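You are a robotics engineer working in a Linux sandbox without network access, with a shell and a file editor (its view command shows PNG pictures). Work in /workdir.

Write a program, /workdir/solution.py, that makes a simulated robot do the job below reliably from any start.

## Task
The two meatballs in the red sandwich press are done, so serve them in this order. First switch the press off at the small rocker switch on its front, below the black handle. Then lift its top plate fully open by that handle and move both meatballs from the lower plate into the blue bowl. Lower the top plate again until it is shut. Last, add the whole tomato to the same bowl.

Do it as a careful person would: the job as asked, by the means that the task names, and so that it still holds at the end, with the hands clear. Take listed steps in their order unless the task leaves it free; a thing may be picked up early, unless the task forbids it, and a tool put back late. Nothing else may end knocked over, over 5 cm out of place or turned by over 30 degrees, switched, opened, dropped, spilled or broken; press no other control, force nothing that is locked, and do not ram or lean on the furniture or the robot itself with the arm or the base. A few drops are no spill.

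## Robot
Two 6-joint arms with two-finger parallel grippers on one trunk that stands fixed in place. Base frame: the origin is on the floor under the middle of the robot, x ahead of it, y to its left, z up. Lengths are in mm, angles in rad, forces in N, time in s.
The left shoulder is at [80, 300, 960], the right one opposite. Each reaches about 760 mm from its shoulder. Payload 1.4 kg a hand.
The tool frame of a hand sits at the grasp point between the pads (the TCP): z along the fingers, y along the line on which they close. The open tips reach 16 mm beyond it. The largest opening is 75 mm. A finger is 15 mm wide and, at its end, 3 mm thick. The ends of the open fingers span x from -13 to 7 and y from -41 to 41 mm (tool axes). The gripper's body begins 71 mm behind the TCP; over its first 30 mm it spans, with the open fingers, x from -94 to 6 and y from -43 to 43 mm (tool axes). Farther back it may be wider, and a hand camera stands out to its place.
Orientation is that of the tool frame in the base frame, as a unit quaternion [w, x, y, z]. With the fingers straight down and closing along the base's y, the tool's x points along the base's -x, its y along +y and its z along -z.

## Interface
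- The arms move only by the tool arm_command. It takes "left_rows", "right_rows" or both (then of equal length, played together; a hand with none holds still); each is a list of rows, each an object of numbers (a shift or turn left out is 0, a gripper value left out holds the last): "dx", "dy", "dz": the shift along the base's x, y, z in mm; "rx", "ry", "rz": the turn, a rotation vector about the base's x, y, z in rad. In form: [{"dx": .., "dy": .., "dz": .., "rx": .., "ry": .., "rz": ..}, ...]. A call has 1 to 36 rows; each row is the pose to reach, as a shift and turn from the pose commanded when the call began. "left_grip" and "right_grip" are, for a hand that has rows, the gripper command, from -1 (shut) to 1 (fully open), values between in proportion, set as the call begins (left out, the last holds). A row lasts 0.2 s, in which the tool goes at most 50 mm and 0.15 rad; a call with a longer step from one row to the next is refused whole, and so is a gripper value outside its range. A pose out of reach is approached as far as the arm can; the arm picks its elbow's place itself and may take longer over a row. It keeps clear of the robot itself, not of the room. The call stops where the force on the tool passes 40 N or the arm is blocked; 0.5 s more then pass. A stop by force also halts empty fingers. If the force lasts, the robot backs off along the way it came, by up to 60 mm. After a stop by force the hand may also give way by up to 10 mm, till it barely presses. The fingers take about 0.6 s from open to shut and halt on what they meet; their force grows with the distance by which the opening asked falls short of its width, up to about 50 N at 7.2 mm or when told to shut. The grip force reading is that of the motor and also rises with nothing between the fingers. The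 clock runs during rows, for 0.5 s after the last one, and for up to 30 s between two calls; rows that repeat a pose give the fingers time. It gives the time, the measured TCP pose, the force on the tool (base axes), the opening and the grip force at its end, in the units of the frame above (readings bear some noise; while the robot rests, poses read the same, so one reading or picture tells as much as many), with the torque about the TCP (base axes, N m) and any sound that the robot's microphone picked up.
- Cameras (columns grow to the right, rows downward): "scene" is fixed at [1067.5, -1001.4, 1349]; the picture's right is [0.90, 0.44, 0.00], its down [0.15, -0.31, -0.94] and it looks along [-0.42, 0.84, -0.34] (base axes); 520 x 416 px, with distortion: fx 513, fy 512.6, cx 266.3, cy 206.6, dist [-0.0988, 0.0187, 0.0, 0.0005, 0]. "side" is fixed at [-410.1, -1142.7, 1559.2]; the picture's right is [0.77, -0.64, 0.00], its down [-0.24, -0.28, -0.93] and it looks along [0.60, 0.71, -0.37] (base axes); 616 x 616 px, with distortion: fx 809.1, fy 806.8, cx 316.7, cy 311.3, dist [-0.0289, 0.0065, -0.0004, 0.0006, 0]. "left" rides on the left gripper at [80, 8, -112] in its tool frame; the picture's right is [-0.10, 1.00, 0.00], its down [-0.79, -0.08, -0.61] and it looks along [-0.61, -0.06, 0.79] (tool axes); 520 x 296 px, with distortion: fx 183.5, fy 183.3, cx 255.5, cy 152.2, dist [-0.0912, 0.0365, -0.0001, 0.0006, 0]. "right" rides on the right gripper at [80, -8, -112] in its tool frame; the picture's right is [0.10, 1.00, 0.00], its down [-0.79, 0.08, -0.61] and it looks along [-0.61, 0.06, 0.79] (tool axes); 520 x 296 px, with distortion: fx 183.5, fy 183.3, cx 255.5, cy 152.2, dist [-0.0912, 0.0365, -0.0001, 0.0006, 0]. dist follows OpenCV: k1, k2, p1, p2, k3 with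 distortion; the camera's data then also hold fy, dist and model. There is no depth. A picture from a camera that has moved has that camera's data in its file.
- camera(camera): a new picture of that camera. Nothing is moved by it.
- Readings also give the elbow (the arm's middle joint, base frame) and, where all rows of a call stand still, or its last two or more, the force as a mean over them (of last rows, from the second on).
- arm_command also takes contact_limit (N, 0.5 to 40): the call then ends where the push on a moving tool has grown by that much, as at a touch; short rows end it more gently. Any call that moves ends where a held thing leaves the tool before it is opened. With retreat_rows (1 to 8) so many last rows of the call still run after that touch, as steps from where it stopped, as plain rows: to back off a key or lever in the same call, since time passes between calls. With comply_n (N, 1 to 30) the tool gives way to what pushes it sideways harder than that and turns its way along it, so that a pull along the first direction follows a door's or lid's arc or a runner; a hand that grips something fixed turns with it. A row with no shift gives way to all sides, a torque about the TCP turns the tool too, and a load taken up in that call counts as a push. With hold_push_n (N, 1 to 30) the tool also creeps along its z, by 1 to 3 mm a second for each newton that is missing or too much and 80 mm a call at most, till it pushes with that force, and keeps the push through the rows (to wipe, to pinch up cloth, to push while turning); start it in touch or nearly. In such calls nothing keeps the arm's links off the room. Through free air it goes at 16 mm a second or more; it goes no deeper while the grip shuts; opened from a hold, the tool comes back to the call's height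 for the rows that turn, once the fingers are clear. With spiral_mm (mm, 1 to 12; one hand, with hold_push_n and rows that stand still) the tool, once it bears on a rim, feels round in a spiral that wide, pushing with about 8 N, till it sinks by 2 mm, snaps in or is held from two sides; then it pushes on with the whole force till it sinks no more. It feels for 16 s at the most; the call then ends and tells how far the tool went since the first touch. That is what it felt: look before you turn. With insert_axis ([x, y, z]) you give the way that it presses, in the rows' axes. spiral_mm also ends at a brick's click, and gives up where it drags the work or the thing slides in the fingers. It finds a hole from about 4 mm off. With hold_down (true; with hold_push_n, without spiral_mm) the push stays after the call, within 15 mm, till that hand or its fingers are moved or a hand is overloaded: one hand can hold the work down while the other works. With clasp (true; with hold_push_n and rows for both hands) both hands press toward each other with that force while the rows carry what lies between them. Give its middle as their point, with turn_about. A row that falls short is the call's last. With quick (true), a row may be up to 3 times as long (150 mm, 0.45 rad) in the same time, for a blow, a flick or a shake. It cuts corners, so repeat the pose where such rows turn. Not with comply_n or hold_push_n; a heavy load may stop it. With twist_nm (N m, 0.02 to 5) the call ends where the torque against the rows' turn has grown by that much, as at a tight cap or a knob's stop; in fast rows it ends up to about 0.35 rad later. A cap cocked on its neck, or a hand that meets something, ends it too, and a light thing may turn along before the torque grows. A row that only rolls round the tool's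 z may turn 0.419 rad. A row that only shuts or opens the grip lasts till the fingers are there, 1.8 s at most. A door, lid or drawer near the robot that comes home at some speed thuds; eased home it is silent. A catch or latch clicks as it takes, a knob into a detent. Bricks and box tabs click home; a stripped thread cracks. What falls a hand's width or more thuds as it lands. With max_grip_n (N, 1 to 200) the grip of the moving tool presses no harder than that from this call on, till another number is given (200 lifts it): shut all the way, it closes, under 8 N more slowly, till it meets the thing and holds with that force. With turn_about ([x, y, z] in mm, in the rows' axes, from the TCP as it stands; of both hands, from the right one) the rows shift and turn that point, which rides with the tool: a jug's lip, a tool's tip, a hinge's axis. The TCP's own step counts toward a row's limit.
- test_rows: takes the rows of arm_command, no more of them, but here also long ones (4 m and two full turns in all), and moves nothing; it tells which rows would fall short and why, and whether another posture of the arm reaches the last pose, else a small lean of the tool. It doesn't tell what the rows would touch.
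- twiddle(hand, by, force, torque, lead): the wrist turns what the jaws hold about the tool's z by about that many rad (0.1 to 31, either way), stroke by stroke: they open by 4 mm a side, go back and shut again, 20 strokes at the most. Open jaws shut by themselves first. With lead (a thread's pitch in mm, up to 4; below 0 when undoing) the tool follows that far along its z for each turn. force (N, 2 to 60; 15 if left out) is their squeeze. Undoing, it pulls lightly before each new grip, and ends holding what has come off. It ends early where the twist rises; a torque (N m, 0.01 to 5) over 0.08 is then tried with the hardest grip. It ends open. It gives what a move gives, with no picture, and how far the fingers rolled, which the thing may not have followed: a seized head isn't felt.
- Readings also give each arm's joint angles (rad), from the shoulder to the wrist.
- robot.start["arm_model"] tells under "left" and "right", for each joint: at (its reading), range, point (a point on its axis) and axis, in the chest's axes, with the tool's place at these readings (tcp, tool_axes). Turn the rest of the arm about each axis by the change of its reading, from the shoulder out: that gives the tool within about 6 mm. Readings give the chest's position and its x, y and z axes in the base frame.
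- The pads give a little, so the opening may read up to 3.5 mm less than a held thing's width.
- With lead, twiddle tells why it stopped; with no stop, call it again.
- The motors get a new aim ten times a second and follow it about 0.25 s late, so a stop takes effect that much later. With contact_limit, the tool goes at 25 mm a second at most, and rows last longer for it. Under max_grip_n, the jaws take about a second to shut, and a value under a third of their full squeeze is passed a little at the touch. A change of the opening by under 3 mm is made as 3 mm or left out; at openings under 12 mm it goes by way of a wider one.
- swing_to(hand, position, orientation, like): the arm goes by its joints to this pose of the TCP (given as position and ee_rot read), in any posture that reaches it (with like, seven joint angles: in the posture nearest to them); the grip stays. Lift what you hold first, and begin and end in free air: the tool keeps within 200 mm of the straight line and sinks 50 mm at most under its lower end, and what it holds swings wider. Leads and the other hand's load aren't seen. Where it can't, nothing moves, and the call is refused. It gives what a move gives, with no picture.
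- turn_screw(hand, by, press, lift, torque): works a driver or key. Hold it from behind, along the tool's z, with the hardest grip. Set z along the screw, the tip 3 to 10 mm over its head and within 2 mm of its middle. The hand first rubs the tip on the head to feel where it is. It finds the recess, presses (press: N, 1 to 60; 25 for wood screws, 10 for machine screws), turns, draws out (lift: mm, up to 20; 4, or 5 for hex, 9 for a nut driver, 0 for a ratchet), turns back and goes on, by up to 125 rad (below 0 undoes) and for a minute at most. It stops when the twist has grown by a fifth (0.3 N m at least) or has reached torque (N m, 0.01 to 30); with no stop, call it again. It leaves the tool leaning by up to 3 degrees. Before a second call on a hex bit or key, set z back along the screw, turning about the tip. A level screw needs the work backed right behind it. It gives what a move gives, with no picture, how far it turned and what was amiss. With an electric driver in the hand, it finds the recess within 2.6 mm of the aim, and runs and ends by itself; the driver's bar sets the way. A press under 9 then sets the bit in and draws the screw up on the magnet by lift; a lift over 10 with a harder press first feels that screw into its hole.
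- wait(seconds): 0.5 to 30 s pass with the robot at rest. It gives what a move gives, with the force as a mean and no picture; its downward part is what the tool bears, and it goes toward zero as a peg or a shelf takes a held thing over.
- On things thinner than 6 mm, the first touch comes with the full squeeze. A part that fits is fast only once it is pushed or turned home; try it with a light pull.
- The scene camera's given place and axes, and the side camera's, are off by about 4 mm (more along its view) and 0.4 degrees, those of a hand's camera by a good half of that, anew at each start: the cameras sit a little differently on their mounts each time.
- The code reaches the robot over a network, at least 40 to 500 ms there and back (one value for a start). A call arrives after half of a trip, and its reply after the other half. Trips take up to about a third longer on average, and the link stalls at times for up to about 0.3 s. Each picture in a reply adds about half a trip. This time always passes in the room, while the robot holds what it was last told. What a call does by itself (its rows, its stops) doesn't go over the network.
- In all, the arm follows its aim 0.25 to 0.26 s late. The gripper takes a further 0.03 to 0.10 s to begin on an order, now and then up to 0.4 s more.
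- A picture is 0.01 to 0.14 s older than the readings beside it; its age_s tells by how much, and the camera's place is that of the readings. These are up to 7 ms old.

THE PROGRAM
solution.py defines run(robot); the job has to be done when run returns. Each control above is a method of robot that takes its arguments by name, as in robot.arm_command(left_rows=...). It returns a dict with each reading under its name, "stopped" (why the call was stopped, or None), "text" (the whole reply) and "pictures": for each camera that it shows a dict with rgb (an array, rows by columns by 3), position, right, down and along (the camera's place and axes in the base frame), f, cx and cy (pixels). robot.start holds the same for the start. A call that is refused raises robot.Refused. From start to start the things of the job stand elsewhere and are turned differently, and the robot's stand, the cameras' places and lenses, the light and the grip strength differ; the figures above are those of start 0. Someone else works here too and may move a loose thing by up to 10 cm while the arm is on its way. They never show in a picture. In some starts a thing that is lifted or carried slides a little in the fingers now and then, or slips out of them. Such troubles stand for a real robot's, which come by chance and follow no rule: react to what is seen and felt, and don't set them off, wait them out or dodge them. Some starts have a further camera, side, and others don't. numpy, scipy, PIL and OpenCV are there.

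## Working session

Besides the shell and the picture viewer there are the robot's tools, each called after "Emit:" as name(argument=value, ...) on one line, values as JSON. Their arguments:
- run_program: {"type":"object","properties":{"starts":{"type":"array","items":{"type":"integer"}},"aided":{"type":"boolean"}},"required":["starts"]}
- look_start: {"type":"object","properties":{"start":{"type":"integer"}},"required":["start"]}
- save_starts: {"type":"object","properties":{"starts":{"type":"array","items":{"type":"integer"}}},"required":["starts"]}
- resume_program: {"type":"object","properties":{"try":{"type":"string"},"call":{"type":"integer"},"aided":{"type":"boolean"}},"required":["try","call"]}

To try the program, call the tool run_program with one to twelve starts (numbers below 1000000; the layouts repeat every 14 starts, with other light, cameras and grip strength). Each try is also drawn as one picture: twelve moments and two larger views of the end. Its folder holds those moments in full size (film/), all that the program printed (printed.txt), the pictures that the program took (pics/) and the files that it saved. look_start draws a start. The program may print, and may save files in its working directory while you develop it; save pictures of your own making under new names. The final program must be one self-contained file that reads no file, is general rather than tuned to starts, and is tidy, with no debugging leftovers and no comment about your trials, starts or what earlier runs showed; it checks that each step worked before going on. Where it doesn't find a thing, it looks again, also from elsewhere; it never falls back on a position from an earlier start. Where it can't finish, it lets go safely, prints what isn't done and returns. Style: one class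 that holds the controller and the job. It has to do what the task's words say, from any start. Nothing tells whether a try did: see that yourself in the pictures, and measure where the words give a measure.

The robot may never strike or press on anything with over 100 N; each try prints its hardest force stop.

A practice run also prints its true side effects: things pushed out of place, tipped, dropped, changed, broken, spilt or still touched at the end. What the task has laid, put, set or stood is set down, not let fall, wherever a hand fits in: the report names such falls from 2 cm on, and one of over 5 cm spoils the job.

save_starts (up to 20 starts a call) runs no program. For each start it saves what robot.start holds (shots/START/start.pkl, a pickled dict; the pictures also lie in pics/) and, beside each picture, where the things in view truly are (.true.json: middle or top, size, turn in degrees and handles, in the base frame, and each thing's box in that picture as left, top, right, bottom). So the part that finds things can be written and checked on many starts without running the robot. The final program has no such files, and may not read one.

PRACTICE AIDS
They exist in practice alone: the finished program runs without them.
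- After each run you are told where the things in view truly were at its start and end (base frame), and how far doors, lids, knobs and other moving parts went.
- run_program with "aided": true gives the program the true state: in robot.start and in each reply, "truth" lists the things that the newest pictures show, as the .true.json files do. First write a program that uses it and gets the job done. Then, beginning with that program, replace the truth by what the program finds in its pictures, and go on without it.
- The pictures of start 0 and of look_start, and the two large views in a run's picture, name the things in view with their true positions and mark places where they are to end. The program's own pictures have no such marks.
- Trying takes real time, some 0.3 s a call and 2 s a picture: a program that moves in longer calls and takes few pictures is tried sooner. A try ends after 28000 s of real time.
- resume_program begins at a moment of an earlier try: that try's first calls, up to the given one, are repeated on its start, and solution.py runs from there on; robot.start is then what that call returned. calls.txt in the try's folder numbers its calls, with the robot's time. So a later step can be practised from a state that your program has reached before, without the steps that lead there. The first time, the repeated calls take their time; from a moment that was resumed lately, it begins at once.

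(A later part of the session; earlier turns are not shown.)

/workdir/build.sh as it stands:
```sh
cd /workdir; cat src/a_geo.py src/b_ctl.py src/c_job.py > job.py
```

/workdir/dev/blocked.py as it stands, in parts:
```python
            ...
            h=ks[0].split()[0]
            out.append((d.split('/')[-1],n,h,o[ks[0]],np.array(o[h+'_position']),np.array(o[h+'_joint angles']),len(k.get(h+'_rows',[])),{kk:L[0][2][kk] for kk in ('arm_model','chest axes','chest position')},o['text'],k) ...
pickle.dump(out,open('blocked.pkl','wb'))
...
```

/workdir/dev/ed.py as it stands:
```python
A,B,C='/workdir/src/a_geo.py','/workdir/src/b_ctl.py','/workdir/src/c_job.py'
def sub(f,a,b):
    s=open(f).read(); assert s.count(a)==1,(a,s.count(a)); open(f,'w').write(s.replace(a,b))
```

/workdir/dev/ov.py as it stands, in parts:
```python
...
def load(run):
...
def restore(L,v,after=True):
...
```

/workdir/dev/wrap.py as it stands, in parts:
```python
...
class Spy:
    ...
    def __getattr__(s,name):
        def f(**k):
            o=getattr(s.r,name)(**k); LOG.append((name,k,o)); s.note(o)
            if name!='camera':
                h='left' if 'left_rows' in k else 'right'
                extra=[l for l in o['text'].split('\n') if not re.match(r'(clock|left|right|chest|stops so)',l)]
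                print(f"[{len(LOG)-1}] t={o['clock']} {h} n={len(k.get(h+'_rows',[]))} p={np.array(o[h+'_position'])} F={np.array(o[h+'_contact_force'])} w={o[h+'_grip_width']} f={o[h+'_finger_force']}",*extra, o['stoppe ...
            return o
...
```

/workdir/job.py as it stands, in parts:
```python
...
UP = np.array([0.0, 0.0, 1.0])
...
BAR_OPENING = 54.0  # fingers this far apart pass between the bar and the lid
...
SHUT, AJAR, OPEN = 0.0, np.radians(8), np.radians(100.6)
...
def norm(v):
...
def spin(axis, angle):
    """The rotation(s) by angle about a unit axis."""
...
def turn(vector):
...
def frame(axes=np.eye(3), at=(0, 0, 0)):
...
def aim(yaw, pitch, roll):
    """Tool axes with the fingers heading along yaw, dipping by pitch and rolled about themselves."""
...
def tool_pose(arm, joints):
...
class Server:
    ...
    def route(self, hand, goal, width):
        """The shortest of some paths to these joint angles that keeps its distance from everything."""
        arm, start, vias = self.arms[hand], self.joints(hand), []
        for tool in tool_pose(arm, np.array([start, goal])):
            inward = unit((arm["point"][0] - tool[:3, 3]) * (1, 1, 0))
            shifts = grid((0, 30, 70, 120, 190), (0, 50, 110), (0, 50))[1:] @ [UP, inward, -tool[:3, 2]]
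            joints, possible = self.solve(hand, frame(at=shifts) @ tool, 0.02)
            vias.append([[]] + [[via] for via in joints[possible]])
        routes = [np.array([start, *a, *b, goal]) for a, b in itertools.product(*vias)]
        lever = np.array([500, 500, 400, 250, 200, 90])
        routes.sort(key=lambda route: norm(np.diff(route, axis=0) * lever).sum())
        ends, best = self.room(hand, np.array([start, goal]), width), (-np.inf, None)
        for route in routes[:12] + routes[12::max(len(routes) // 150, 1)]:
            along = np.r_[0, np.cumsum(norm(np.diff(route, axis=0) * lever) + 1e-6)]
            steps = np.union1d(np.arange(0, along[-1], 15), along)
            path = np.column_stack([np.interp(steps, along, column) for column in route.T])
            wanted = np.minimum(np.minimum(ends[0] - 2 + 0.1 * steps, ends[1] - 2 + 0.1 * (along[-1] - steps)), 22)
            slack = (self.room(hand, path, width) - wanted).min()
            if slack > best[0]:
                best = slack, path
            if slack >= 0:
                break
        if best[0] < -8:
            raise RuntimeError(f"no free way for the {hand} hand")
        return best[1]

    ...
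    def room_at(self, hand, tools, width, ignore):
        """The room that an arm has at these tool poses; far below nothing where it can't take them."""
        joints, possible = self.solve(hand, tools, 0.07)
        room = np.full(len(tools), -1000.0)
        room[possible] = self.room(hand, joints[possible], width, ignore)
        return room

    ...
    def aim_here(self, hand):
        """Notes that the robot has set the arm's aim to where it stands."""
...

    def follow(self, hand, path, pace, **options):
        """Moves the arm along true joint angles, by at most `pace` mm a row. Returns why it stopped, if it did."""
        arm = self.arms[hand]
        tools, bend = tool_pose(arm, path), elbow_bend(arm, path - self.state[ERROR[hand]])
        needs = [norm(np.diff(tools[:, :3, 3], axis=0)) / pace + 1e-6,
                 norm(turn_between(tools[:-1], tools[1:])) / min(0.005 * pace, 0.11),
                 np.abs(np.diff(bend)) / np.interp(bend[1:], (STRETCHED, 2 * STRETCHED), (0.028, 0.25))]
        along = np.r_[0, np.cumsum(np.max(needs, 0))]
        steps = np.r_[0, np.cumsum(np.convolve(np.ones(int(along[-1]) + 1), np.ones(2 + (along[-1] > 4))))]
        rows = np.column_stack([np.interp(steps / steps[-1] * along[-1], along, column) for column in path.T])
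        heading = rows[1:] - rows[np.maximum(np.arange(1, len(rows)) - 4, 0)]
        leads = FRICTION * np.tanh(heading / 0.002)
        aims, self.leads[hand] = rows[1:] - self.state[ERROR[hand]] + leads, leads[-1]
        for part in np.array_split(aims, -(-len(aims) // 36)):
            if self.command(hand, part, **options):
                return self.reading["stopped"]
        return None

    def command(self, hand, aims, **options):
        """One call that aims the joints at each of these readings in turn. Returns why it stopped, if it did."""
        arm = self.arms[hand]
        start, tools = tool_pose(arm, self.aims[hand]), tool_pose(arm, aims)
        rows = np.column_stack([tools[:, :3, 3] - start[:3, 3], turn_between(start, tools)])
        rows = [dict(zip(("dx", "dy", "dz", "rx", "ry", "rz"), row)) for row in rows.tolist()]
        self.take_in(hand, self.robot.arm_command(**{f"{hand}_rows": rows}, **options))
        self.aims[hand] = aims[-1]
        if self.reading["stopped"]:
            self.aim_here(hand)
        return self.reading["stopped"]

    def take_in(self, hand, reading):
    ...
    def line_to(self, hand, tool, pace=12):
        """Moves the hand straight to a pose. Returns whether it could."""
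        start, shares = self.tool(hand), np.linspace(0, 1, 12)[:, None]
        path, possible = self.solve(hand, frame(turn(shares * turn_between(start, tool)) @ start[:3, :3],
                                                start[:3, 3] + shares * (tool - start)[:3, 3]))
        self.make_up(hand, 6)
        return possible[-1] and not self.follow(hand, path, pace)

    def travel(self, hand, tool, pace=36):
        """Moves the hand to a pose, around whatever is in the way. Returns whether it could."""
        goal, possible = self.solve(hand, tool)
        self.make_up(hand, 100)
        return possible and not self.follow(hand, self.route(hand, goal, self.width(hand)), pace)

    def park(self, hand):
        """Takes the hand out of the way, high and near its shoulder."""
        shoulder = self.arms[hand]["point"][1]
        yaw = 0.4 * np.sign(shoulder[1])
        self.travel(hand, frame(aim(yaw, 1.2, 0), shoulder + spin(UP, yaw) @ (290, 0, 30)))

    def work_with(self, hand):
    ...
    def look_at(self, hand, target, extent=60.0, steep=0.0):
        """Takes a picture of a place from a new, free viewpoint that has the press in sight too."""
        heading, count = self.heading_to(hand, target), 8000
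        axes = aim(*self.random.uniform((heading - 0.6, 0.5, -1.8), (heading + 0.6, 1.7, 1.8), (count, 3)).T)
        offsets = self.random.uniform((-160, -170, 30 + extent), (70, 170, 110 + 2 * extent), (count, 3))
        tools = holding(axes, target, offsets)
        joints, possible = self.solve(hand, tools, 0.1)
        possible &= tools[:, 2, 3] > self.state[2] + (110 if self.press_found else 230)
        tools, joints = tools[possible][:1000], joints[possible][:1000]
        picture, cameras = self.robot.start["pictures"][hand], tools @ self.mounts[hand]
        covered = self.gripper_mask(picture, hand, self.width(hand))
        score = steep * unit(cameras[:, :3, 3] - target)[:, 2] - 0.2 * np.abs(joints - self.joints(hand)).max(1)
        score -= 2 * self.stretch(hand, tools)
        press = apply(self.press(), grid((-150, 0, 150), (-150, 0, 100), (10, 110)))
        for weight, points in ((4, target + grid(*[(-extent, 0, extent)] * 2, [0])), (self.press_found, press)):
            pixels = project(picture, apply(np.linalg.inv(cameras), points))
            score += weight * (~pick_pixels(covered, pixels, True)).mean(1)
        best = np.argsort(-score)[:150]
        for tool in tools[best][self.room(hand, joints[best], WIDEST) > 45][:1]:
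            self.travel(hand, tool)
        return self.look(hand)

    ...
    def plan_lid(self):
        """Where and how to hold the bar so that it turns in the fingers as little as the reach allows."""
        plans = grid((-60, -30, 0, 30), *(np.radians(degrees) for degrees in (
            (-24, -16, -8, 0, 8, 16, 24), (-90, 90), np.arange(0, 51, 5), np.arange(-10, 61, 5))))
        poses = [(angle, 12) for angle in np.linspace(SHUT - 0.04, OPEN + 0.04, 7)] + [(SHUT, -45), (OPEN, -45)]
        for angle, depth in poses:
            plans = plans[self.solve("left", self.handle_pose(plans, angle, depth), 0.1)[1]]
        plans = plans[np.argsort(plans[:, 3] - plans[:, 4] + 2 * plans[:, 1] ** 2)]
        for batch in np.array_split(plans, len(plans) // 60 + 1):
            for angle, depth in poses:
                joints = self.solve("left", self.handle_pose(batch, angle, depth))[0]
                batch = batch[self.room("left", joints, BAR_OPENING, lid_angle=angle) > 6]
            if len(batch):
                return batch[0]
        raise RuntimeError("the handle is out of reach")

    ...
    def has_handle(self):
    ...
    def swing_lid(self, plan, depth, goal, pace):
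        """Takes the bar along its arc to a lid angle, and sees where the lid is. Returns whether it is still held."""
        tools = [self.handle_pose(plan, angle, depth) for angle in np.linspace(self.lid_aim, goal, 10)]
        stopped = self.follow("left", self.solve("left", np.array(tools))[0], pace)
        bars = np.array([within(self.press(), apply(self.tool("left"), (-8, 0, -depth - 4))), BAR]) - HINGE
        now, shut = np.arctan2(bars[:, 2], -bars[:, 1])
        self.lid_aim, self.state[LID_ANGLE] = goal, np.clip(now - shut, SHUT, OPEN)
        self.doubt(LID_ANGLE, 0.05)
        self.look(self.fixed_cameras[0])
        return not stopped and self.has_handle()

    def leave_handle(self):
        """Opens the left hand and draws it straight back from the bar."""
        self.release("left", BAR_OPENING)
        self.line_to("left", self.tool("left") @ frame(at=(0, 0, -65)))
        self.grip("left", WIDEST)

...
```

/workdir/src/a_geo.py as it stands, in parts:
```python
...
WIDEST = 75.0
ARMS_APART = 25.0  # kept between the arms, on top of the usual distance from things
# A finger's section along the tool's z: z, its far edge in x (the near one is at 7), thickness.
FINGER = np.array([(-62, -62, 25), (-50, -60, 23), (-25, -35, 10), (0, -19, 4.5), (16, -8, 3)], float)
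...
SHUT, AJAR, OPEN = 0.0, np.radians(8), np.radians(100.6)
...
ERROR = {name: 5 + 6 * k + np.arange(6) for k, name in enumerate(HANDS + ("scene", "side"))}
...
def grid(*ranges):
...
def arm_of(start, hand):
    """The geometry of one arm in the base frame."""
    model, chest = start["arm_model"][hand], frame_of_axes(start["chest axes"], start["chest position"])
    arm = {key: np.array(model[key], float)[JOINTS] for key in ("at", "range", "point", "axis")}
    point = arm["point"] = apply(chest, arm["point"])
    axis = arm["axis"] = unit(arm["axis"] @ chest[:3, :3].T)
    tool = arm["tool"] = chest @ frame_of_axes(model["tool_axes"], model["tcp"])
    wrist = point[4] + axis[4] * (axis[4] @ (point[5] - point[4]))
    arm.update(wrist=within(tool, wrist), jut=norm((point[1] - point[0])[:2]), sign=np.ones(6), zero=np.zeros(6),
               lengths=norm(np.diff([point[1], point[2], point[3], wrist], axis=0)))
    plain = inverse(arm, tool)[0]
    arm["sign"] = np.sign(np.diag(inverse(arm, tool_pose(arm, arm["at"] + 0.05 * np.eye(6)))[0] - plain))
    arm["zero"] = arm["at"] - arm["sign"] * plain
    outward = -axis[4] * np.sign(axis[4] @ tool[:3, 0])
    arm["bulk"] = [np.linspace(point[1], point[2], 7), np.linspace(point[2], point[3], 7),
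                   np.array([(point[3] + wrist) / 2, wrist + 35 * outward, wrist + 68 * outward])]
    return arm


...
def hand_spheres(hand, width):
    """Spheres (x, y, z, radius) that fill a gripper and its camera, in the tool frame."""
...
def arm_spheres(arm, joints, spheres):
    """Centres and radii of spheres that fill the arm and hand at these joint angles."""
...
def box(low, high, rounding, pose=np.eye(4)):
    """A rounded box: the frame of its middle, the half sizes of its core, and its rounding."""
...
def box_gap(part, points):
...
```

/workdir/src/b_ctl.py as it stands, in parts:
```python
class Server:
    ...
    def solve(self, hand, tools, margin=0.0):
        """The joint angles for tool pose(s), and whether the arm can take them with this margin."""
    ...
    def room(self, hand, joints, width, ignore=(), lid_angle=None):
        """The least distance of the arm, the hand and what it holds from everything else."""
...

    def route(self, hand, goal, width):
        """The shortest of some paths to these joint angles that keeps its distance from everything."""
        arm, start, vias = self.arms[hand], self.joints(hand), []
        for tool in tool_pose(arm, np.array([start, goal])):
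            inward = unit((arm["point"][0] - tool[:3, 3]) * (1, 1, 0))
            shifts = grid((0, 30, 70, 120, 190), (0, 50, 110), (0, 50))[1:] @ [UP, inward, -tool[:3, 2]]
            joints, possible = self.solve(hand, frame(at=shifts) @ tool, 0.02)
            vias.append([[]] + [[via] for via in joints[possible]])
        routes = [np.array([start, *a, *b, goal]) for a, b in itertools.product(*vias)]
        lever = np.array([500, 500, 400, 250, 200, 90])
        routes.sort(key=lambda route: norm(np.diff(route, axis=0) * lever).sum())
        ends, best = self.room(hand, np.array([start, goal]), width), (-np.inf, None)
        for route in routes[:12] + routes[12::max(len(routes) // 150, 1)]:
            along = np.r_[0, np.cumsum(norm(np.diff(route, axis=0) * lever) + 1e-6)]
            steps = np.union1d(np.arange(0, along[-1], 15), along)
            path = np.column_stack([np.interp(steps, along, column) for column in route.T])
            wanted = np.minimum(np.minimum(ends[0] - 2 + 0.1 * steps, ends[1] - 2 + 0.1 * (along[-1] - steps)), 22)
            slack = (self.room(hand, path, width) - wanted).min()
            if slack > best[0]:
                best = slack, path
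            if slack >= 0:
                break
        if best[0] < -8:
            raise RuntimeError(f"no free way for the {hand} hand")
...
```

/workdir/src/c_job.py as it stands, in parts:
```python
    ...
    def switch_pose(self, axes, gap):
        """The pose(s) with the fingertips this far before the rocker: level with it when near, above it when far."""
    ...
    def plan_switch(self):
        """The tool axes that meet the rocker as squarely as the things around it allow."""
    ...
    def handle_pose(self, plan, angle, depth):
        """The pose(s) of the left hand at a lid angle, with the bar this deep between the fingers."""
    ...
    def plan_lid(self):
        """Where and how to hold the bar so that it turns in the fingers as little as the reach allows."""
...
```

```bash
cd /workdir/dev; cp -r ../src ../src_v7; python - <<'EOF'
import pickle,glob,numpy as np
P=np.array([pickle.load(open(f,'rb'))['chest position'] for f in glob.glob('/workdir/shots/*/start.pkl')]); print(len(P),P.min(0),P.max(0))
from ed import *
sub(A,'''# A finger's section along''','''# The beam under the shoulders and the mast, with the distance that the robot keeps from them (chest frame).
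BODY = (((-90, -500, -160), (166, 500, -67), 20), ((-75, -55, -160), (45, 55, 900), 50))  # corner, corner, rounding
# A finger's section along''')
sub(A,'''    arm["bulk"] = [np''','''    arm["body"] = [box(*part, chest) for part in BODY]
    arm["bulk"] = [np''')
sub(B,'''    def route(self, hand, goal, width):''','''    def body_room(self, hand, joints):
        """How far the forearm and hand are from where the robot, going by its readings, keeps them off its body."""
        arm = self.arms[hand]
        centres, radii = arm_spheres(arm, joints - self.state[ERROR[hand]], hand_spheres(hand, WIDEST)[::4])
        return np.min([box_gap(part, centres) - radii for part in arm["body"]], 0)[..., 7:].min(-1)

    def route(self, hand, goal, width):''')
EOF
sh ../build.sh; cat > bodyplan.py <<'EOF'
from ov import *
import glob
runs={}
for d in sorted(glob.glob('/workdir/runs/02[4-9]*')+glob.glob('/workdir/runs/031*')):
    if d[-11:-8]=='026' or '026_' in d or '029_' in d: continue
    runs.setdefault(int(d.split('start')[1])%14,[]).append(d)
for lay in sorted(runs):
  for d in runs[lay][-2:]:
    L,V=load(d)
    vs=[v for v in V.values() if v['name']=='left' and 'bowl' in v['things']]
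    j,_=restore(L,vs[0]); 
    plan=j.plan_lid()
    poses=[(0,-65),(0,-45),(AJAR,-45),(0,-18),(-.04,12),(0.4,12),(0.8,12)]
    g=[float(j.body_room('left',j.solve('left',j.handle_pose(plan,a,dp))[0])) for a,dp in poses]
    vr=[v for v in V.values() if v['name']=='right' and 'bowl' in v['things'] and 'tomato' in v['things']]
    k,_=restore(L,vr[1]); ax=k.plan_switch()
    s=[float(k.body_room('right',k.solve('right',k.switch_pose(ax,gap))[0])) for gap in (0,14,40,70)]
    print(lay,d[-11:],j.state[:2].round(),plan[0],np.degrees(plan[1:]).round(),np.round(g),'switch',np.round(s))
EOF
python bodyplan.py
```

```text
20 [-2.000e-01 -1.000e-01  9.599e+02] [1.000e-01 2.000e-01 9.602e+02]
0 028_start42 [615. 170.] -60.0 [-8. 90.  5.  5.] [ 29.  28.  43.  39.  54. 111. 189.] switch [109. 102.  85.  64.]
0 031_start56 [619. 169.] -60.0 [-8. 90.  5.  5.] [ 31.  31.  46.  44.  58. 115. 189.] switch [112. 104.  89.  68.]
1 025_start43 [628. 119.] -60.0 [-16.  90.   5.   5.] [  3.  17.  27.  33.  52. 109. 181.] switch [126. 118. 102.  83.]
1 031_start57 [626. 121.] -60.0 [-16.  90.   5.   5.] [  2.  15.  27.  32.  51. 109. 180.] switch [123. 115.  98.  79.]
2 027_start30 [524. 171.] -60.0 [-8. 90. 10. 35.] [-53. -35. -25. -13.   3.  81. 171.] switch [196. 189. 183. 176.]
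2 028_start30 [524. 171.] -60.0 [-8. 90. 10. 35.] [-54. -36. -26. -14.   3.  80. 170.] switch [196. 190. 183. 176.]
3 024_start31 [574. 169.] -60.0 [-8. 90. 10. 20.] [  3.  19.  30.  32.  36. 123. 182.] switch [129. 120. 105.  85.]
3 031_start59 [576. 168.] -60.0 [-8. 90. 10. 20.] [  2.  18.  30.  31.  35. 122. 182.] switch [132. 123. 107.  88.]
4 025_start46 [572. 172.] -60.0 [-8. 90. 10. 20.] [  2.  19.  32.  32.  37. 124. 182.] switch [129. 120. 104.  84.]
5 024_start33 [574. 173.] -60.0 [-8. 90. 10. 20.] [ -1.  15.  27.  28.  32. 121. 181.] switch [87. 77. 60. 38.]
5 031_start47 [577. 170.] -60.0 [-8. 90. 10. 20.] [  3.  20.  32.  32.  36. 126. 181.] switch [85. 75. 58. 35.]
6 028_start34 [582. 113.] -60.0 [-8. 90. 10. 15.] [ 10.  26.  34.  43.  53. 125. 169.] switch [133. 123. 107.  86.]
6 031_start48 [584. 124.] -60.0 [-8. 90. 10. 15.] [ 10.  28.  38.  45.  55. 129. 170.] switch [133. 124. 107.  86.]
7 024_start35 [622. 116.] -60.0 [-16.  90.   5.  10.] [  1.  12.  24.  28.  47. 105. 180.] switch [155. 147. 133. 113.]
7 031_start49 [623. 116.] -60.0 [-16.  90.   5.   5.] [ -0.  12.  21.  28.  47. 101. 180.] switch [125. 118. 100.  79.]
8 024_start36 [625. 168.] -60.0 [-16.  90.  10.  10.] [  6.  15.  38.  31.  51. 117. 190.] switch [127. 119. 106.  87.]
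8 031_start50 [623. 170.] -60.0 [-8. 90. 10.  5.] [ 35.  44.  61.  52.  64. 127. 187.] switch [126. 119. 104.  86.]
9 028_start37 [628. 125.] -60.0 [-16.  90.   5.   5.] [ -2.  12.  23.  29.  48. 104. 180.] switch [131. 124. 108.  89.]
9 031_start51 [630. 117.] -60.0 [-16.  90.   5.   5.] [  0.  14.  25.  30.  49. 106. 179.] switch [132. 125. 109.  90.]
10 025_start38 [574. 166.] -60.0 [-8. 90. 10. 20.] [  1.  16.  31.  31.  36. 120. 180.] switch [132. 124. 108.  88.]
10 031_start52 [575. 167.] -60.0 [-8. 90. 10. 20.] [  1.  14.  29.  29.  34. 118. 180.] switch [134. 127. 110.  91.]
11 025_start39 [629. 119.] -60.0 [-16.  90.   5.   5.] [  4.  18.  28.  33.  53. 108. 181.] switch [122. 115.  98.  77.]
11 031_start53 [628. 116.] -60.0 [-16.  90.   5.   5.] [  1.  15.  27.  32.  50. 109. 180.] switch [214. 216. 222. 228.]
12 028_start40 [620. 170.] -60.0 [-8. 90. 10.  5.] [ 32.  43.  59.  50.  62. 126. 186.] switch [117. 109.  94.  75.]
12 031_start54 [624. 165.] -60.0 [-16.  90.  10.  10.] [  5.  13.  37.  29.  49. 116. 189.] switch [117. 109.  94.  74.]
13 024_start41 [630. 117.] -60.0 [-16.  90.   5.   5.] [ -0.  14.  25.  30.  50. 106. 179.] switch [130. 123. 107.  87.]
13 031_start55 [628. 118.] -60.0 [-16.  90.   5.   5.] [ -0.  14.  24.  30.  49. 106. 178.] switch [130. 123. 107.  88.]
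```

```bash
cd /workdir/dev; cat > bodyplan2.py <<'EOF'
from ov import *
import glob
def plan(self,body,pre):
        plans = grid((-60, -30, 0, 30), *(np.radians(degrees) for degrees in (
            (-24, -16, -8, 0, 8, 16, 24), (-90, 90), np.arange(0, 51, 5), np.arange(-10, 61, 5))))
        poses = [(angle, 12) for angle in np.linspace(SHUT - 0.04, OPEN + 0.04, 7)] + [(SHUT, -45), (OPEN, -45)]
        for angle, depth in poses:
            joints,ok=self.solve("left", self.handle_pose(plans, angle, depth), 0.1)
            plans = plans[ok&(self.body_room('left',joints)>(body if depth>0 else pre))]
        plans = plans[np.argsort(plans[:, 3] - plans[:, 4] + 2 * plans[:, 1] ** 2)]
        for batch in np.array_split(plans, len(plans) // 60 + 1):
            for angle, depth in poses:
                joints = self.solve("left", self.handle_pose(batch, angle, depth))[0]
                batch = batch[self.room("left", joints, BAR_OPENING, lid_angle=angle) > 6]
            if len(batch):
                return batch[0]
for d in ['015_start2','016_start2','024_start30','025_start44','027_start30','028_start30','031_start59','031_start49']:
    L,V=load(d)
    vs=[v for v in V.values() if v['name']=='left' and 'bowl' in v['things']]
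    for v in (vs[0],vs[2]):
      j,_=restore(L,v); s=''
      for b,p in((-999,-999),(15,-999),(5,-15),(5,5)):
        q=plan(j,b,p); s+=' | '+('None' if q is None else f'{q[0]:.0f} {np.degrees(q[1:]).round()}')
      print(d,j.state[:2].round(),s)
EOF
python bodyplan2.py
```

```text
015_start2 [526. 170.]  | -60 [-8. 90. 10. 35.] | -30 [-8. 90. 10. 30.] | -30 [-8. 90. 10. 30.] | 0 [-8. 90. 15. 20.]
015_start2 [533. 167.]  | -60 [-8. 90. 10. 30.] | -60 [-8. 90. 10. 30.] | -30 [-8. 90. 10. 25.] | 0 [-8. 90. 10. 20.]
016_start2 [526. 169.]  | -60 [-8. 90. 10. 35.] | -30 [-8. 90. 10. 30.] | -30 [-8. 90. 10. 30.] | 0 [-8. 90. 15. 20.]
016_start2 [532. 167.]  | -60 [-8. 90. 10. 30.] | -60 [-8. 90. 10. 30.] | -30 [-8. 90. 10. 25.] | 0 [-8. 90. 10. 20.]
024_start30 [524. 172.]  | -60 [-8. 90. 10. 35.] | -30 [-8. 90. 10. 30.] | 0 [-8. 90. 10. 25.] | 0 [-8. 90. 15. 25.]
024_start30 [534. 170.]  | -60 [-8. 90. 10. 30.] | -60 [-8. 90. 10. 30.] | -30 [-8. 90. 10. 25.] | 0 [-8. 90. 10. 20.]
025_start44 [527. 170.]  | -60 [-8. 90. 10. 35.] | -60 [-8. 90. 10. 35.] | -30 [-8. 90. 10. 30.] | 0 [-8. 90. 10. 20.]
025_start44 [533. 169.]  | -60 [-8. 90. 10. 30.] | -60 [-8. 90. 10. 30.] | -30 [-8. 90. 10. 25.] | 0 [-8. 90. 10. 20.]
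027_start30 [524. 171.]  | -60 [-8. 90. 10. 35.] | -30 [-8. 90. 10. 30.] | 0 [-8. 90. 15. 25.] | 0 [-8. 90. 20. 25.]
027_start30 [533. 169.]  | -60 [-8. 90. 10. 30.] | -60 [-8. 90. 10. 30.] | -30 [-8. 90. 10. 25.] | 0 [-8. 90. 10. 20.]
028_start30 [524. 171.]  | -60 [-8. 90. 10. 35.] | -30 [-8. 90. 10. 30.] | 0 [-8. 90. 15. 25.] | 0 [-8. 90. 25. 25.]
028_start30 [531. 169.]  | -60 [-8. 90. 10. 30.] | -60 [-8. 90. 10. 30.] | -30 [-8. 90. 10. 25.] | 0 [-8. 90. 10. 20.]
031_start59 [576. 168.]  | -60 [-8. 90. 10. 20.] | -60 [-8. 90. 10. 20.] | -60 [-8. 90. 10. 20.] | -60 [-8. 90. 10. 20.]
031_start59 [574. 168.]  | -60 [-8. 90. 10. 20.] | -60 [-8. 90. 10. 20.] | -60 [-8. 90. 10. 20.] | -60 [-8. 90. 10. 20.]
031_start49 [623. 116.]  | -60 [-16.  90.   5.   5.] | -60 [-16.  90.   5.   5.] | -60 [-16.  90.   5.   5.] | -60 [-16.  90.   5.   5.]
031_start49 [626. 114.]  | -60 [-16.  90.   5.   5.] | -60 [-16.  90.   5.   5.] | -60 [-16.  90.   5.   5.] | -60 [-16.  90.   5.   5.]
```

```bash
cd /workdir/dev; python - <<'EOF'
from ed import *
sub(B,'''        ends, best = self.room(hand, np.array([start, goal]), width), (-np.inf, None)
        for route''','''
        def rooms(path):
            return np.array([self.room(hand, path, width), self.body_room(hand, path)])

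        (first, last), best = np.hsplit(rooms(np.array([start, goal])) - 2, 2), (-np.inf, None)
        for route''')
sub(B,'''            wanted = np.minimum(np.minimum(ends[0] - 2 + 0.1 * steps, ends[1] - 2 + 0.1 * (along[-1] - steps)), 22)
            slack = (self.room(hand, path, width) - wanted).min()
''','''            wanted = np.minimum(np.minimum(first + 0.1 * steps, last + 0.1 * (along[-1] - steps)), 22)
            to_things, to_body = (rooms(path) - wanted).min(1)
            slack = min(to_things, 7 * np.tanh(to_body / 20))  # the body only stops the arm, so it counts for less
''')
sub(B,'''        room[possible] = self.room(hand, joints[possible], width, ignore)
''','''        joints = joints[possible]
        room[possible] = np.minimum(self.room(hand, joints, width, ignore), self.body_room(hand, joints) + 8)
''')
sub(B,'''by at most `pace` mm a row. Returns why it stopped, if it did."""''','''by at most `pace` mm a row. Returns whether it got there."""''')
sub(B,'''        for part in np.array_split(aims, -(-len(aims) // 36)):
            if self.command(hand, part, **options):
                return self.reading["stopped"]
        return None
''','''        return all(self.command(hand, part) for part in np.array_split(aims, -(-len(aims) // 36)))
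''')
sub(B,'''def follow(self, hand, path, pace, **options):''','''def follow(self, hand, path, pace):''')
sub(B,'''in turn. Returns why it stopped, if it did."""''','''in turn. Returns whether it got there."""''')
sub(B,'''        if self.reading["stopped"]:
            self.aim_here(hand)
        return self.reading["stopped"]
''','''        balked = "out of reach" in self.reading["text"]
        short = norm((tool_pose(arm, self.angles[hand]) - tools[-1])[:3, 3])
        arrived = not self.reading["stopped"] and short < (30 if balked else 50)
        if balked or not arrived:
            self.aim_here(hand)
        return arrived
''')
sub(B,'''possible[-1] and not self.follow(''','''possible[-1] and self.follow(''')
sub(B,'''possible and not self.follow(''','''possible and self.follow(''')
sub(B,'''        self.travel(hand, frame(aim(yaw, 1.2, 0), shoulder + spin(UP, yaw) @ (290, 0, 30)))
''','''        for _ in range(3):
            if self.travel(hand, frame(aim(yaw, 1.2, 0), shoulder + spin(UP, yaw) @ (290, 0, 30))):
                return
            self.line_to(hand, frame(at=(8, 0, 50)) @ self.tool(hand))
''')
sub(B,'''        for tool in tools[best][self.room(hand, joints[best], WIDEST) > 45][:1]:
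''','''        free = (self.room(hand, joints[best], WIDEST) > 45) & (self.body_room(hand, joints[best]) > 25)
        for tool in tools[best][free][:1]:
''')
sub(C,'''        stopped = self.follow("left"''','''        arrived = self.follow("left"''')
sub(C,'''return not stopped and self.has_handle()''','''return arrived and self.has_handle()''')
sub(C,'''frame(at=(0, 0, -65))''','''frame(at=(0, 0, -56))''')
sub(C,'''            plans = plans[self.solve("left", self.handle_pose(plans, angle, depth), 0.1)[1]]
''','''            joints, possible = self.solve("left", self.handle_pose(plans, angle, depth), 0.1)
            plans = plans[possible & (self.body_room("left", joints) > min(depth / 3, 5))]
''')
EOF
sh ../build.sh; grep -n "follow(\|command(" ../job.py; awk 'length>120' ../job.py; python bodyplan.py | head -8
```

```text
947:    def follow(self, hand, path, pace):
960:        return all(self.command(hand, part) for part in np.array_split(aims, -(-len(aims) // 36)))
962:    def command(self, hand, aims, **options):
968:        self.take_in(hand, self.robot.arm_command(**{f"{hand}_rows": rows}, **options))
985:        self.command(hand, np.tile(self.aims[hand], (rows, 1)), max_grip_n=force,
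1000:        self.command(hand, inverse(arm, frame(at=[shift]) @ tool_pose(arm, self.aims[hand]))[0])
1008:        return possible[-1] and self.follow(hand, path, pace)
1014:        return possible and self.follow(hand, self.route(hand, goal, self.width(hand)), pace)
1179:        self.command("right", np.linspace(self.aims["right"], resting, 4)[1:])
1246:        arrived = self.follow("left", self.solve("left", np.array(tools))[0], pace)
1319:        self.command(self.hand, np.linspace(self.aims[self.hand], before, 4)[1:])
0 028_start42 [615. 170.] -60.0 [-8. 90.  5.  5.] [ 29.  28.  43.  39.  54. 111. 189.] switch [109. 102.  85.  64.]
0 031_start56 [619. 169.] -60.0 [-8. 90.  5.  5.] [ 31.  31.  46.  44.  58. 115. 189.] switch [112. 104.  89.  68.]
1 025_start43 [628. 119.] -60.0 [-16.  90.   5.   5.] [  3.  17.  27.  33.  52. 109. 181.] switch [126. 118. 102.  83.]
1 031_start57 [626. 121.] -60.0 [-16.  90.   5.   5.] [  2.  15.  27.  32.  51. 109. 180.] switch [123. 115.  98.  79.]
2 027_start30 [524. 171.] 0.0 [-8. 90. 15. 25.] [-16.   1.  12.  22.  41. 106. 164.] switch [190. 179. 172. 164.]
2 028_start30 [524. 171.] 0.0 [-8. 90. 15. 25.] [-17.   1.  11.  21.  40. 105. 164.] switch [190. 179. 172. 165.]
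3 024_start31 [574. 169.] -60.0 [-8. 90. 10. 20.] [  3.  19.  30.  32.  36. 123. 182.] switch [129. 120. 105.  85.]
3 031_start59 [576. 168.] -60.0 [-8. 90. 10. 20.] [  2.  18.  30.  31.  35. 122. 182.] switch [132. 123. 107.  88.]
```

```bash
cd /workdir/dev; python - <<'EOF'
from ed import *
sub(C,'''> min(depth / 3, 5))]''','''> 0)]''')
sub(B,'''(30 if balked else 50)''','''(30 if balked else 45)''')
s=open('wrap.py').read()
s=s.replace('''if not re.match(r'(clock|left|right|chest|stops so)',l)]''','''if not re.match(r'(clock|left|right|chest|stops so)',l) or 'out of reach' in l]''')
open('wrap.py','w').write(s)
EOF
sh ../build.sh; cat summ.py; cat ../solution.py
```

```text
from ov import *
import glob
# summ.py run... : events of a run from the truth
def short(n): return n.split()[-1]
for pat in sys.argv[1:]:
  for d in sorted(glob.glob('/workdir/runs/'+pat+'*'),key=lambda x:(x.split('_start')[0],int(x.split('_start')[1].split('_')[0]))):
    L,V=load(d); dbg=open(d+'/debug.txt').read().split('\n')
    print('==',os.path.basename(d),'calls',len(L),'side' if 'side' in L[0][2]['pictures'] else '', dbg[-2][:110])
    last={}; w={h:75 for h in HANDS}; prevballs=[]; rel=None
    for i,(n,k,o) in enumerate(L):
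        tr=o.get('truth',[])
        balls=[np.array(t['centre']) for t in tr if t['name']=='meatball']
        for t in tr:
            nm=short(t['name']); c=np.array(t['centre'])
            if nm in('bowl','press','tomato'):
                held=i in V and V[i]['held']=='tomato' or w['right']>55 and w['right']<69
                if nm in last and norm(c-last[nm])>2.5 and not(nm=='tomato' and held): print(f'   [{i}] {nm} moved {c-last[nm]} tilt {t["tilt"]}')
                if nm not in last or norm(c-last[nm])>2.5: last[nm]=c
        if n=='arm_command':
            h='left' if 'left_rows' in k else 'right'
            if o.get('stopped'): print(f'   [{i}] STOP',o['stopped'])
            if o.get('heard'): print(f'   [{i}] heard',o['heard']) if o['heard'].strip()!='click' else None
            g=k.get(h+'_grip')
            pv=max([x for x in V if x<i],default=0); held=V[pv]['held'] if pv else None
            if g is not None and g>-1 and held and o[h+'_grip_width']>w[h]+3 and i-pv<=2:
                tp=np.array(o[h+'_position']); c=[np.array(t['centre']) for t in L[pv][2].get('truth',[]) if short(t['name'])==kind_of(held)]
                if c:
                    c=min(c,key=lambda x:norm(x-tp)); j,_=restore(L,V[pv])
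                    from wrap import true_press
                    P=[true_press({t['name']:t for t in L[q][2]['truth']}) for q in range(pv,-1,-1) if any(t['name']=='sandwich press' for t in L[q][2].get('truth',[]))][0]
                    th=within(j.tool(h),apply(j.press(),within(P,c)))
                    print(f'   [{i}] release {held} rel bowl {(c-last["bowl"])[:2]} h {c[2]-740:.0f} pitch {np.degrees(np.arcsin(-j.tool(h)[2,2])):.0f} hold {j.hold.round()} true {th.round()}')
            w[h]=o[h+'_grip_width']
    print('   plans',sum('PLAN pick' in l for l in dbg),sum('PLAN place' in l for l in dbg),'switch',sum('PLAN switch' in l for l in dbg),'unaligned',sum(not v['aligned'] for v in V.values())-1,'bowl',last.get('bowl'))
import sys; sys.path.insert(0,'/workdir/dev')
from wrap import *
def run(robot):
    main(robot)
```

Emit:
run_program(starts=[59,58,44,30,52,49,61,62], aided=true)

```text
start 59: the program ran to its end; ended at 328 s after 219 calls; force stops 0; side effects: none; picture: runs/032_start59/film.png
truly, at the start (base frame, mm): sandwich press switch middle [530.0, 2.0, 767.0], turned to 7.0 degrees (shut -7.0, open 7.0); sandwich press plate middle [564.0, 160.0, 853.0], turned to 8.2 degrees (shut 0.0, open 100.0); meatball middle [553.0, 104.0, 815.0], turned -58.0 degrees; blue rice bowl middle [617.0, -130.0, 768.0], turned -160.0 degrees; tomato middle [367.0, -199.0, 766.0], turned 144.0 degrees; sandwich press middle [579.0, 171.0, 774.0], turned -55.0 degrees; sandwich press cord middle [707.0, 331.0, 775.0]; sandwich press plug middle [800.0, 350.0, 754.0], turned -90.0 degrees
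truly, at the end (base frame, mm): sandwich press switch middle [530.0, 2.0, 768.0], turned to -7.0 degrees (shut -7.0, open 7.0); sandwich press plate middle [561.0, 157.0, 833.0], turned to -0.0 degrees (shut 0.0, open 100.0); meatball middle [607.0, -124.0, 761.0], turned -60.0 degrees; blue rice bowl middle [623.0, -126.0, 768.0], turned -155.0 degrees; meatball middle [639.0, -122.0, 761.0], turned 39.0 degrees; tomato middle [626.0, -124.0, 803.0], turned 137.0 degrees; sandwich press middle [580.0, 171.0, 774.0], turned -55.0 degrees; sandwich press cord middle [707.0, 331.0, 775.0]
truly, parts that move: sandwich press switch turns from -7 (shut) to 7 (open) degrees: 7 at the start, -7 to 7 on the way, -7 at the end; sandwich press plate turns from 0 (shut) to 100 (open) degrees: 8.2 at the start, -0 to 100 on the way, -0 at the end
    confirm tomato right @press [ 268.5 -134.1   64.9] err [ 0.5 -2.6  1.9] r+0.2 25 1.00
[219] t=327.4 right n=12 p=[ 364.  -413.4 1004.3] F=[ 5.7 -0.5  3.2] w=70.3 f=0.1 
The meatballs and the tomato are in the bowl; the press is off and shut.
 calls 220

start 58: the program ran to its end; ended at 346 s after 212 calls; force stops 0; side effects: none; picture: runs/032_start58/film.png
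truly, at the start (base frame, mm): sandwich press switch middle [480.0, 2.0, 767.0], turned to 7.0 degrees (shut -7.0, open 7.0); sandwich press plate middle [514.0, 159.0, 850.0], turned to 7.0 degrees (shut 0.0, open 100.0); meatball middle [520.0, 29.0, 815.0], turned -64.0 degrees; blue rice bowl middle [693.0, -144.0, 768.0], turned 107.0 degrees; meatball middle [465.0, 103.0, 815.0], turned 24.0 degrees; tomato middle [404.0, -74.0, 766.0], turned -90.0 degrees; sandwich press middle [529.0, 171.0, 774.0], turned -55.0 degrees; sandwich press cord middle [657.0, 331.0, 775.0]
truly, at the end (base frame, mm): sandwich press switch middle [480.0, 2.0, 768.0], turned to -7.0 degrees (shut -7.0, open 7.0); sandwich press plate middle [511.0, 157.0, 833.0], turned to -0.0 degrees (shut 0.0, open 100.0); meatball middle [720.0, -139.0, 761.0], turned -89.0 degrees; blue rice bowl middle [702.0, -143.0, 768.0], turned 102.0 degrees; tomato middle [707.0, -159.0, 798.0], turned -127.0 degrees; sandwich press middle [530.0, 171.0, 774.0], turned -55.0 degrees; sandwich press cord middle [657.0, 331.0, 775.0]
truly, parts that move: sandwich press switch turns from -7 (shut) to 7 (open) degrees: 7 at the start, -7 to 7 on the way, -7 at the end; sandwich press plate turns from 0 (shut) to 100 (open) degrees: 7 at the start, -0 to 100 on the way, -0 at the end
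    spot tomato right @press [372.1 -50.7  63.9] err [ 0.3 -6.4  5.9] r+0.0 32 0.91
[212] t=346.0 right n=17 p=[ 348.2 -410.1  996.1] F=[ 3.5 -1.5  1.5] w=70.6 f=0.0 
The meatballs and the tomato are in the bowl; the press is off and shut.
 calls 213

start 44: the program ran to its end; ended at 326 s after 208 calls; force stops 0; side effects: none; picture: runs/032_start44/film.png
truly, at the start (base frame, mm): sandwich press switch middle [480.0, 2.0, 767.0], turned to 7.0 degrees (shut -7.0, open 7.0); sandwich press plate middle [514.0, 159.0, 850.0], turned to 7.0 degrees (shut 0.0, open 100.0); meatball middle [520.0, 29.0, 815.0], turned -64.0 degrees; blue rice bowl middle [693.0, -144.0, 768.0], turned 107.0 degrees; meatball middle [465.0, 103.0, 815.0], turned 24.0 degrees; tomato middle [404.0, -74.0, 766.0], turned -90.0 degrees; sandwich press middle [529.0, 171.0, 774.0], turned -55.0 degrees; sandwich press cord middle [657.0, 331.0, 775.0]
truly, at the end (base frame, mm): sandwich press switch middle [480.0, 2.0, 768.0], turned to -7.0 degrees (shut -7.0, open 7.0); sandwich press plate middle [511.0, 157.0, 833.0], turned to -0.0 degrees (shut 0.0, open 100.0); meatball middle [702.0, -146.0, 761.0], turned -81.0 degrees; blue rice bowl middle [684.0, -151.0, 768.0], turned 104.0 degrees; tomato middle [688.0, -167.0, 798.0], turned -135.0 degrees; sandwich press middle [530.0, 171.0, 774.0], turned -55.0 degrees; sandwich press cord middle [657.0, 331.0, 775.0]
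truly, parts that move: sandwich press switch turns from -7 (shut) to 7 (open) degrees: 7 at the start, -7 to 7 on the way, -7 at the end; sandwich press plate turns from 0 (shut) to 100 (open) degrees: 7 at the start, -0 to 100 on the way, -0 at the end
    spot tomato right @press [368.9 -66.5  63.7] err [ 1.4 -2.1  5.7] r+0.4 27 1.00
[208] t=326.1 right n=21 p=[ 346.7 -408.   988.3] F=[ 5.2 -1.3  2.4] w=70.4 f=0.0 
The meatballs and the tomato are in the bowl; the press is off and shut.
 calls 209

start 30: the program ran to its end; ended at 336 s after 212 calls; force stops 0; side effects: none; picture: runs/032_start30/film.png
truly, at the start (base frame, mm): sandwich press switch middle [480.0, 2.0, 767.0], turned to 7.0 degrees (shut -7.0, open 7.0); sandwich press plate middle [514.0, 159.0, 850.0], turned to 7.0 degrees (shut 0.0, open 100.0); meatball middle [520.0, 29.0, 815.0], turned -64.0 degrees; blue rice bowl middle [693.0, -144.0, 768.0], turned 107.0 degrees; meatball middle [465.0, 103.0, 815.0], turned 24.0 degrees; tomato middle [404.0, -74.0, 766.0], turned -90.0 degrees; sandwich press middle [529.0, 171.0, 774.0], turned -55.0 degrees; sandwich press cord middle [657.0, 331.0, 775.0]
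truly, at the end (base frame, mm): sandwich press switch middle [480.0, 2.0, 768.0], turned to -7.0 degrees (shut -7.0, open 7.0); sandwich press plate middle [511.0, 157.0, 833.0], turned to -0.0 degrees (shut 0.0, open 100.0); meatball middle [711.0, -138.0, 761.0], turned -96.0 degrees; blue rice bowl middle [694.0, -144.0, 768.0], turned 107.0 degrees; tomato middle [699.0, -160.0, 798.0], turned -127.0 degrees; sandwich press middle [529.0, 171.0, 774.0], turned -55.0 degrees; sandwich press cord middle [657.0, 331.0, 775.0]
truly, parts that move: sandwich press switch turns from -7 (shut) to 7 (open) degrees: 7 at the start, -7 to 7 on the way, -7 at the end; sandwich press plate turns from 0 (shut) to 100 (open) degrees: 7 at the start, -0 to 100 on the way, -0 at the end
    spot tomato right @press [371.2 -54.1  66.1] err [ 2.6 -3.5  8.1] r+0.3 28 1.00
[212] t=335.6 right n=22 p=[ 344.4 -406.7  988.3] F=[ 4.2 -0.2  2.5] w=70.8 f=0.0 
The meatballs and the tomato are in the bowl; the press is off and shut.
 calls 213

start 52: the program ran to its end; ended at 346 s after 206 calls; force stops 0; side effects: none; picture: runs/032_start52/film.png
truly, at the start (base frame, mm): sandwich press switch middle [530.0, 2.0, 767.0], turned to 7.0 degrees (shut -7.0, open 7.0); sandwich press plate middle [564.0, 159.0, 850.0], turned to 7.0 degrees (shut 0.0, open 100.0); meatball middle [542.0, 57.0, 815.0], turned -13.0 degrees; blue rice bowl middle [673.0, -156.0, 768.0], turned 155.0 degrees; meatball middle [493.0, 139.0, 815.0], turned 107.0 degrees; tomato middle [546.0, -168.0, 766.0], turned -169.0 degrees; sandwich press middle [579.0, 171.0, 774.0], turned -55.0 degrees; sandwich press cord middle [707.0, 331.0, 775.0]; sandwich press plug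 middle [800.0, 350.0, 754.0], turned -90.0 degrees
truly, at the end (base frame, mm): sandwich press switch middle [530.0, 2.0, 768.0], turned to -7.0 degrees (shut -7.0, open 7.0); sandwich press plate middle [561.0, 157.0, 833.0], turned to -0.0 degrees (shut 0.0, open 100.0); meatball middle [688.0, -159.0, 761.0], turned -23.0 degrees; blue rice bowl middle [671.0, -160.0, 768.0], turned 151.0 degrees; meatball middle [655.0, -162.0, 761.0], turned 68.0 degrees; tomato middle [674.0, -160.0, 803.0], turned -171.0 degrees; sandwich press middle [579.0, 171.0, 774.0], turned -55.0 degrees; sandwich press cord middle [707.0, 331.0, 775.0]
truly, parts that move: sandwich press switch turns from -7 (shut) to 7 (open) degrees: 7 at the start, -7 to 7 on the way, -7 at the end; sandwich press plate turns from 0 (shut) to 100 (open) degrees: 7 at the start, -0 to 100 on the way, -0 at the end
    confirm tomato right @press [ 327.  -113.6   65. ] err [ 1.4 -1.6  2. ] r+0.2 26 1.00
[206] t=345.7 right n=23 p=[ 355.  -408.5  998.3] F=[ 2.7  0.5 -1. ] w=72.8 f=0.0 
The meatballs and the tomato are in the bowl; the press is off and shut.
 calls 207

start 49: the program ran to its end; ended at 331 s after 201 calls; force stops 0; side effects: none; picture: runs/032_start49/film.png
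truly, at the start (base frame, mm): sandwich press switch middle [580.0, -48.0, 767.0], turned to 7.0 degrees (shut -7.0, open 7.0); sandwich press plate middle [614.0, 110.0, 852.0], turned to 7.9 degrees (shut 0.0, open 100.0); meatball middle [582.0, 28.0, 815.0], turned 28.0 degrees; blue rice bowl middle [735.0, -181.0, 768.0], turned -106.0 degrees; meatball middle [523.0, 156.0, 815.0], turned 37.0 degrees; tomato middle [547.0, -218.0, 766.0], turned -4.0 degrees; sandwich press middle [629.0, 121.0, 774.0], turned -55.0 degrees; sandwich press cord middle [757.0, 281.0, 775.0]
truly, at the end (base frame, mm): sandwich press switch middle [581.0, -48.0, 768.0], turned to -7.0 degrees (shut -7.0, open 7.0); sandwich press plate middle [610.0, 107.0, 833.0], turned to -0.0 degrees (shut 0.0, open 100.0); meatball middle [723.0, -170.0, 760.0], turned 179.0 degrees; blue rice bowl middle [738.0, -181.0, 768.0], turned -108.0 degrees; meatball middle [745.0, -193.0, 759.0], turned -43.0 degrees; tomato middle [753.0, -178.0, 797.0], turned -26.0 degrees
truly, parts that move: sandwich press switch turns from -7 (shut) to 7 (open) degrees: 7 at the start, -7 to 7 on the way, -7 at the end; sandwich press plate turns from 0 (shut) to 100 (open) degrees: 7.9 at the start, -0 to 100 on the way, -0 at the end
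    spot tomato right @press [320.7 -78.4  63.2] err [ 4.7 -8.5  6.2] r+0.1 25 0.89
[201] t=331.3 right n=24 p=[ 361.7 -408.  1000.9] F=[ 3.4 -0.9  2.1] w=70.6 f=0.0 
The meatballs and the tomato are in the bowl; the press is off and shut.
 calls 202

start 61: the program ran to its end; ended at 334 s after 210 calls; force stops 0; side effects: none; picture: runs/032_start61/film.png
truly, at the start (base frame, mm): sandwich press switch middle [530.0, 2.0, 767.0], turned to 7.0 degrees (shut -7.0, open 7.0); sandwich press plate middle [564.0, 160.0, 853.0], turned to 8.2 degrees (shut 0.0, open 100.0); meatball middle [571.0, 51.0, 815.0], turned 142.0 degrees; blue rice bowl middle [597.0, -164.0, 768.0], turned 101.0 degrees; meatball middle [514.0, 158.0, 815.0], turned 55.0 degrees; tomato middle [424.0, -104.0, 766.0], turned -14.0 degrees; sandwich press middle [579.0, 171.0, 774.0], turned -55.0 degrees; sandwich press cord middle [707.0, 331.0, 775.0]; sandwich press plug middle [800.0, 350.0, 754.0], turned -90.0 degrees
truly, at the end (base frame, mm): sandwich press switch middle [530.0, 2.0, 768.0], turned to -7.0 degrees (shut -7.0, open 7.0); sandwich press plate middle [561.0, 157.0, 833.0], turned to -0.0 degrees (shut 0.0, open 100.0); meatball middle [615.0, -166.0, 761.0], turned 147.0 degrees; blue rice bowl middle [597.0, -164.0, 768.0], turned 101.0 degrees; meatball middle [582.0, -166.0, 762.0], turned 17.0 degrees; tomato middle [605.0, -164.0, 804.0], turned -29.0 degrees; sandwich press middle [580.0, 171.0, 774.0], turned -55.0 degrees; sandwich press cord middle [707.0, 331.0, 775.0]
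truly, parts that move: sandwich press switch turns from -7 (shut) to 7 (open) degrees: 7 at the start, -7 to 7 on the way, -7 at the end; sandwich press plate turns from 0 (shut) to 100 (open) degrees: 8.2 at the start, -0 to 100 on the way, -0 at the end
    confirm tomato right @press [ 289.2 -171.4   64.1] err [0.5 0.3 0.1] r+0.0 31 1.00
[210] t=333.7 right n=13 p=[ 351.  -417.7  997.6] F=[ 4.8 -2.   2.9] w=71.0 f=0.1 
The meatballs and the tomato are in the bowl; the press is off and shut.
 calls 211

start 62: the program ran to its end; ended at 370 s after 203 calls; force stops 0; side effects: none; picture: runs/032_start62/film.png
truly, at the start (base frame, mm): sandwich press switch middle [530.0, -48.0, 767.0], turned to 7.0 degrees (shut -7.0, open 7.0); sandwich press plate middle [564.0, 110.0, 852.0], turned to 7.8 degrees (shut 0.0, open 100.0); meatball middle [560.0, 13.0, 815.0], turned -151.0 degrees; blue rice bowl middle [641.0, -169.0, 768.0], turned 133.0 degrees; tomato middle [497.0, -248.0, 766.0], turned 7.0 degrees; sandwich press middle [579.0, 121.0, 774.0], turned -55.0 degrees; sandwich press cord middle [707.0, 281.0, 775.0]; sandwich press plug middle [800.0, 300.0, 754.0], turned -90.0 degrees
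truly, at the end (base frame, mm): sandwich press switch middle [530.0, -48.0, 768.0], turned to -7.0 degrees (shut -7.0, open 7.0); sandwich press plate middle [561.0, 108.0, 833.0], turned to -0.0 degrees (shut 0.0, open 100.0); meatball middle [627.0, -170.0, 761.0], turned -133.0 degrees; blue rice bowl middle [646.0, -169.0, 768.0], turned 134.0 degrees; meatball middle [656.0, -155.0, 761.0], turned 61.0 degrees; tomato middle [656.0, -181.0, 796.0], turned 15.0 degrees; sandwich press middle [580.0, 121.0, 774.0], turned -55.0 degrees; sandwich press cord middle [707.0, 281.0, 775.0]
truly, parts that move: sandwich press switch turns from -7 (shut) to 7 (open) degrees: 7 at the start, -7 to 7 on the way, -7 at the end; sandwich press plate turns from 0 (shut) to 100 (open) degrees: 7.8 at the start, -0 to 100 on the way, -0 at the end
    spot tomato right @press [ 292.7 -110.6   59.8] err [1.7 0.4 3.8] r-0.0 29 1.00
[203] t=369.9 right n=23 p=[ 343.9 -415.7  997.1] F=[ 3.5 -1.1  2.6] w=71.7 f=0.1 
The meatballs and the tomato are in the bowl; the press is off and shut.
 calls 204
```

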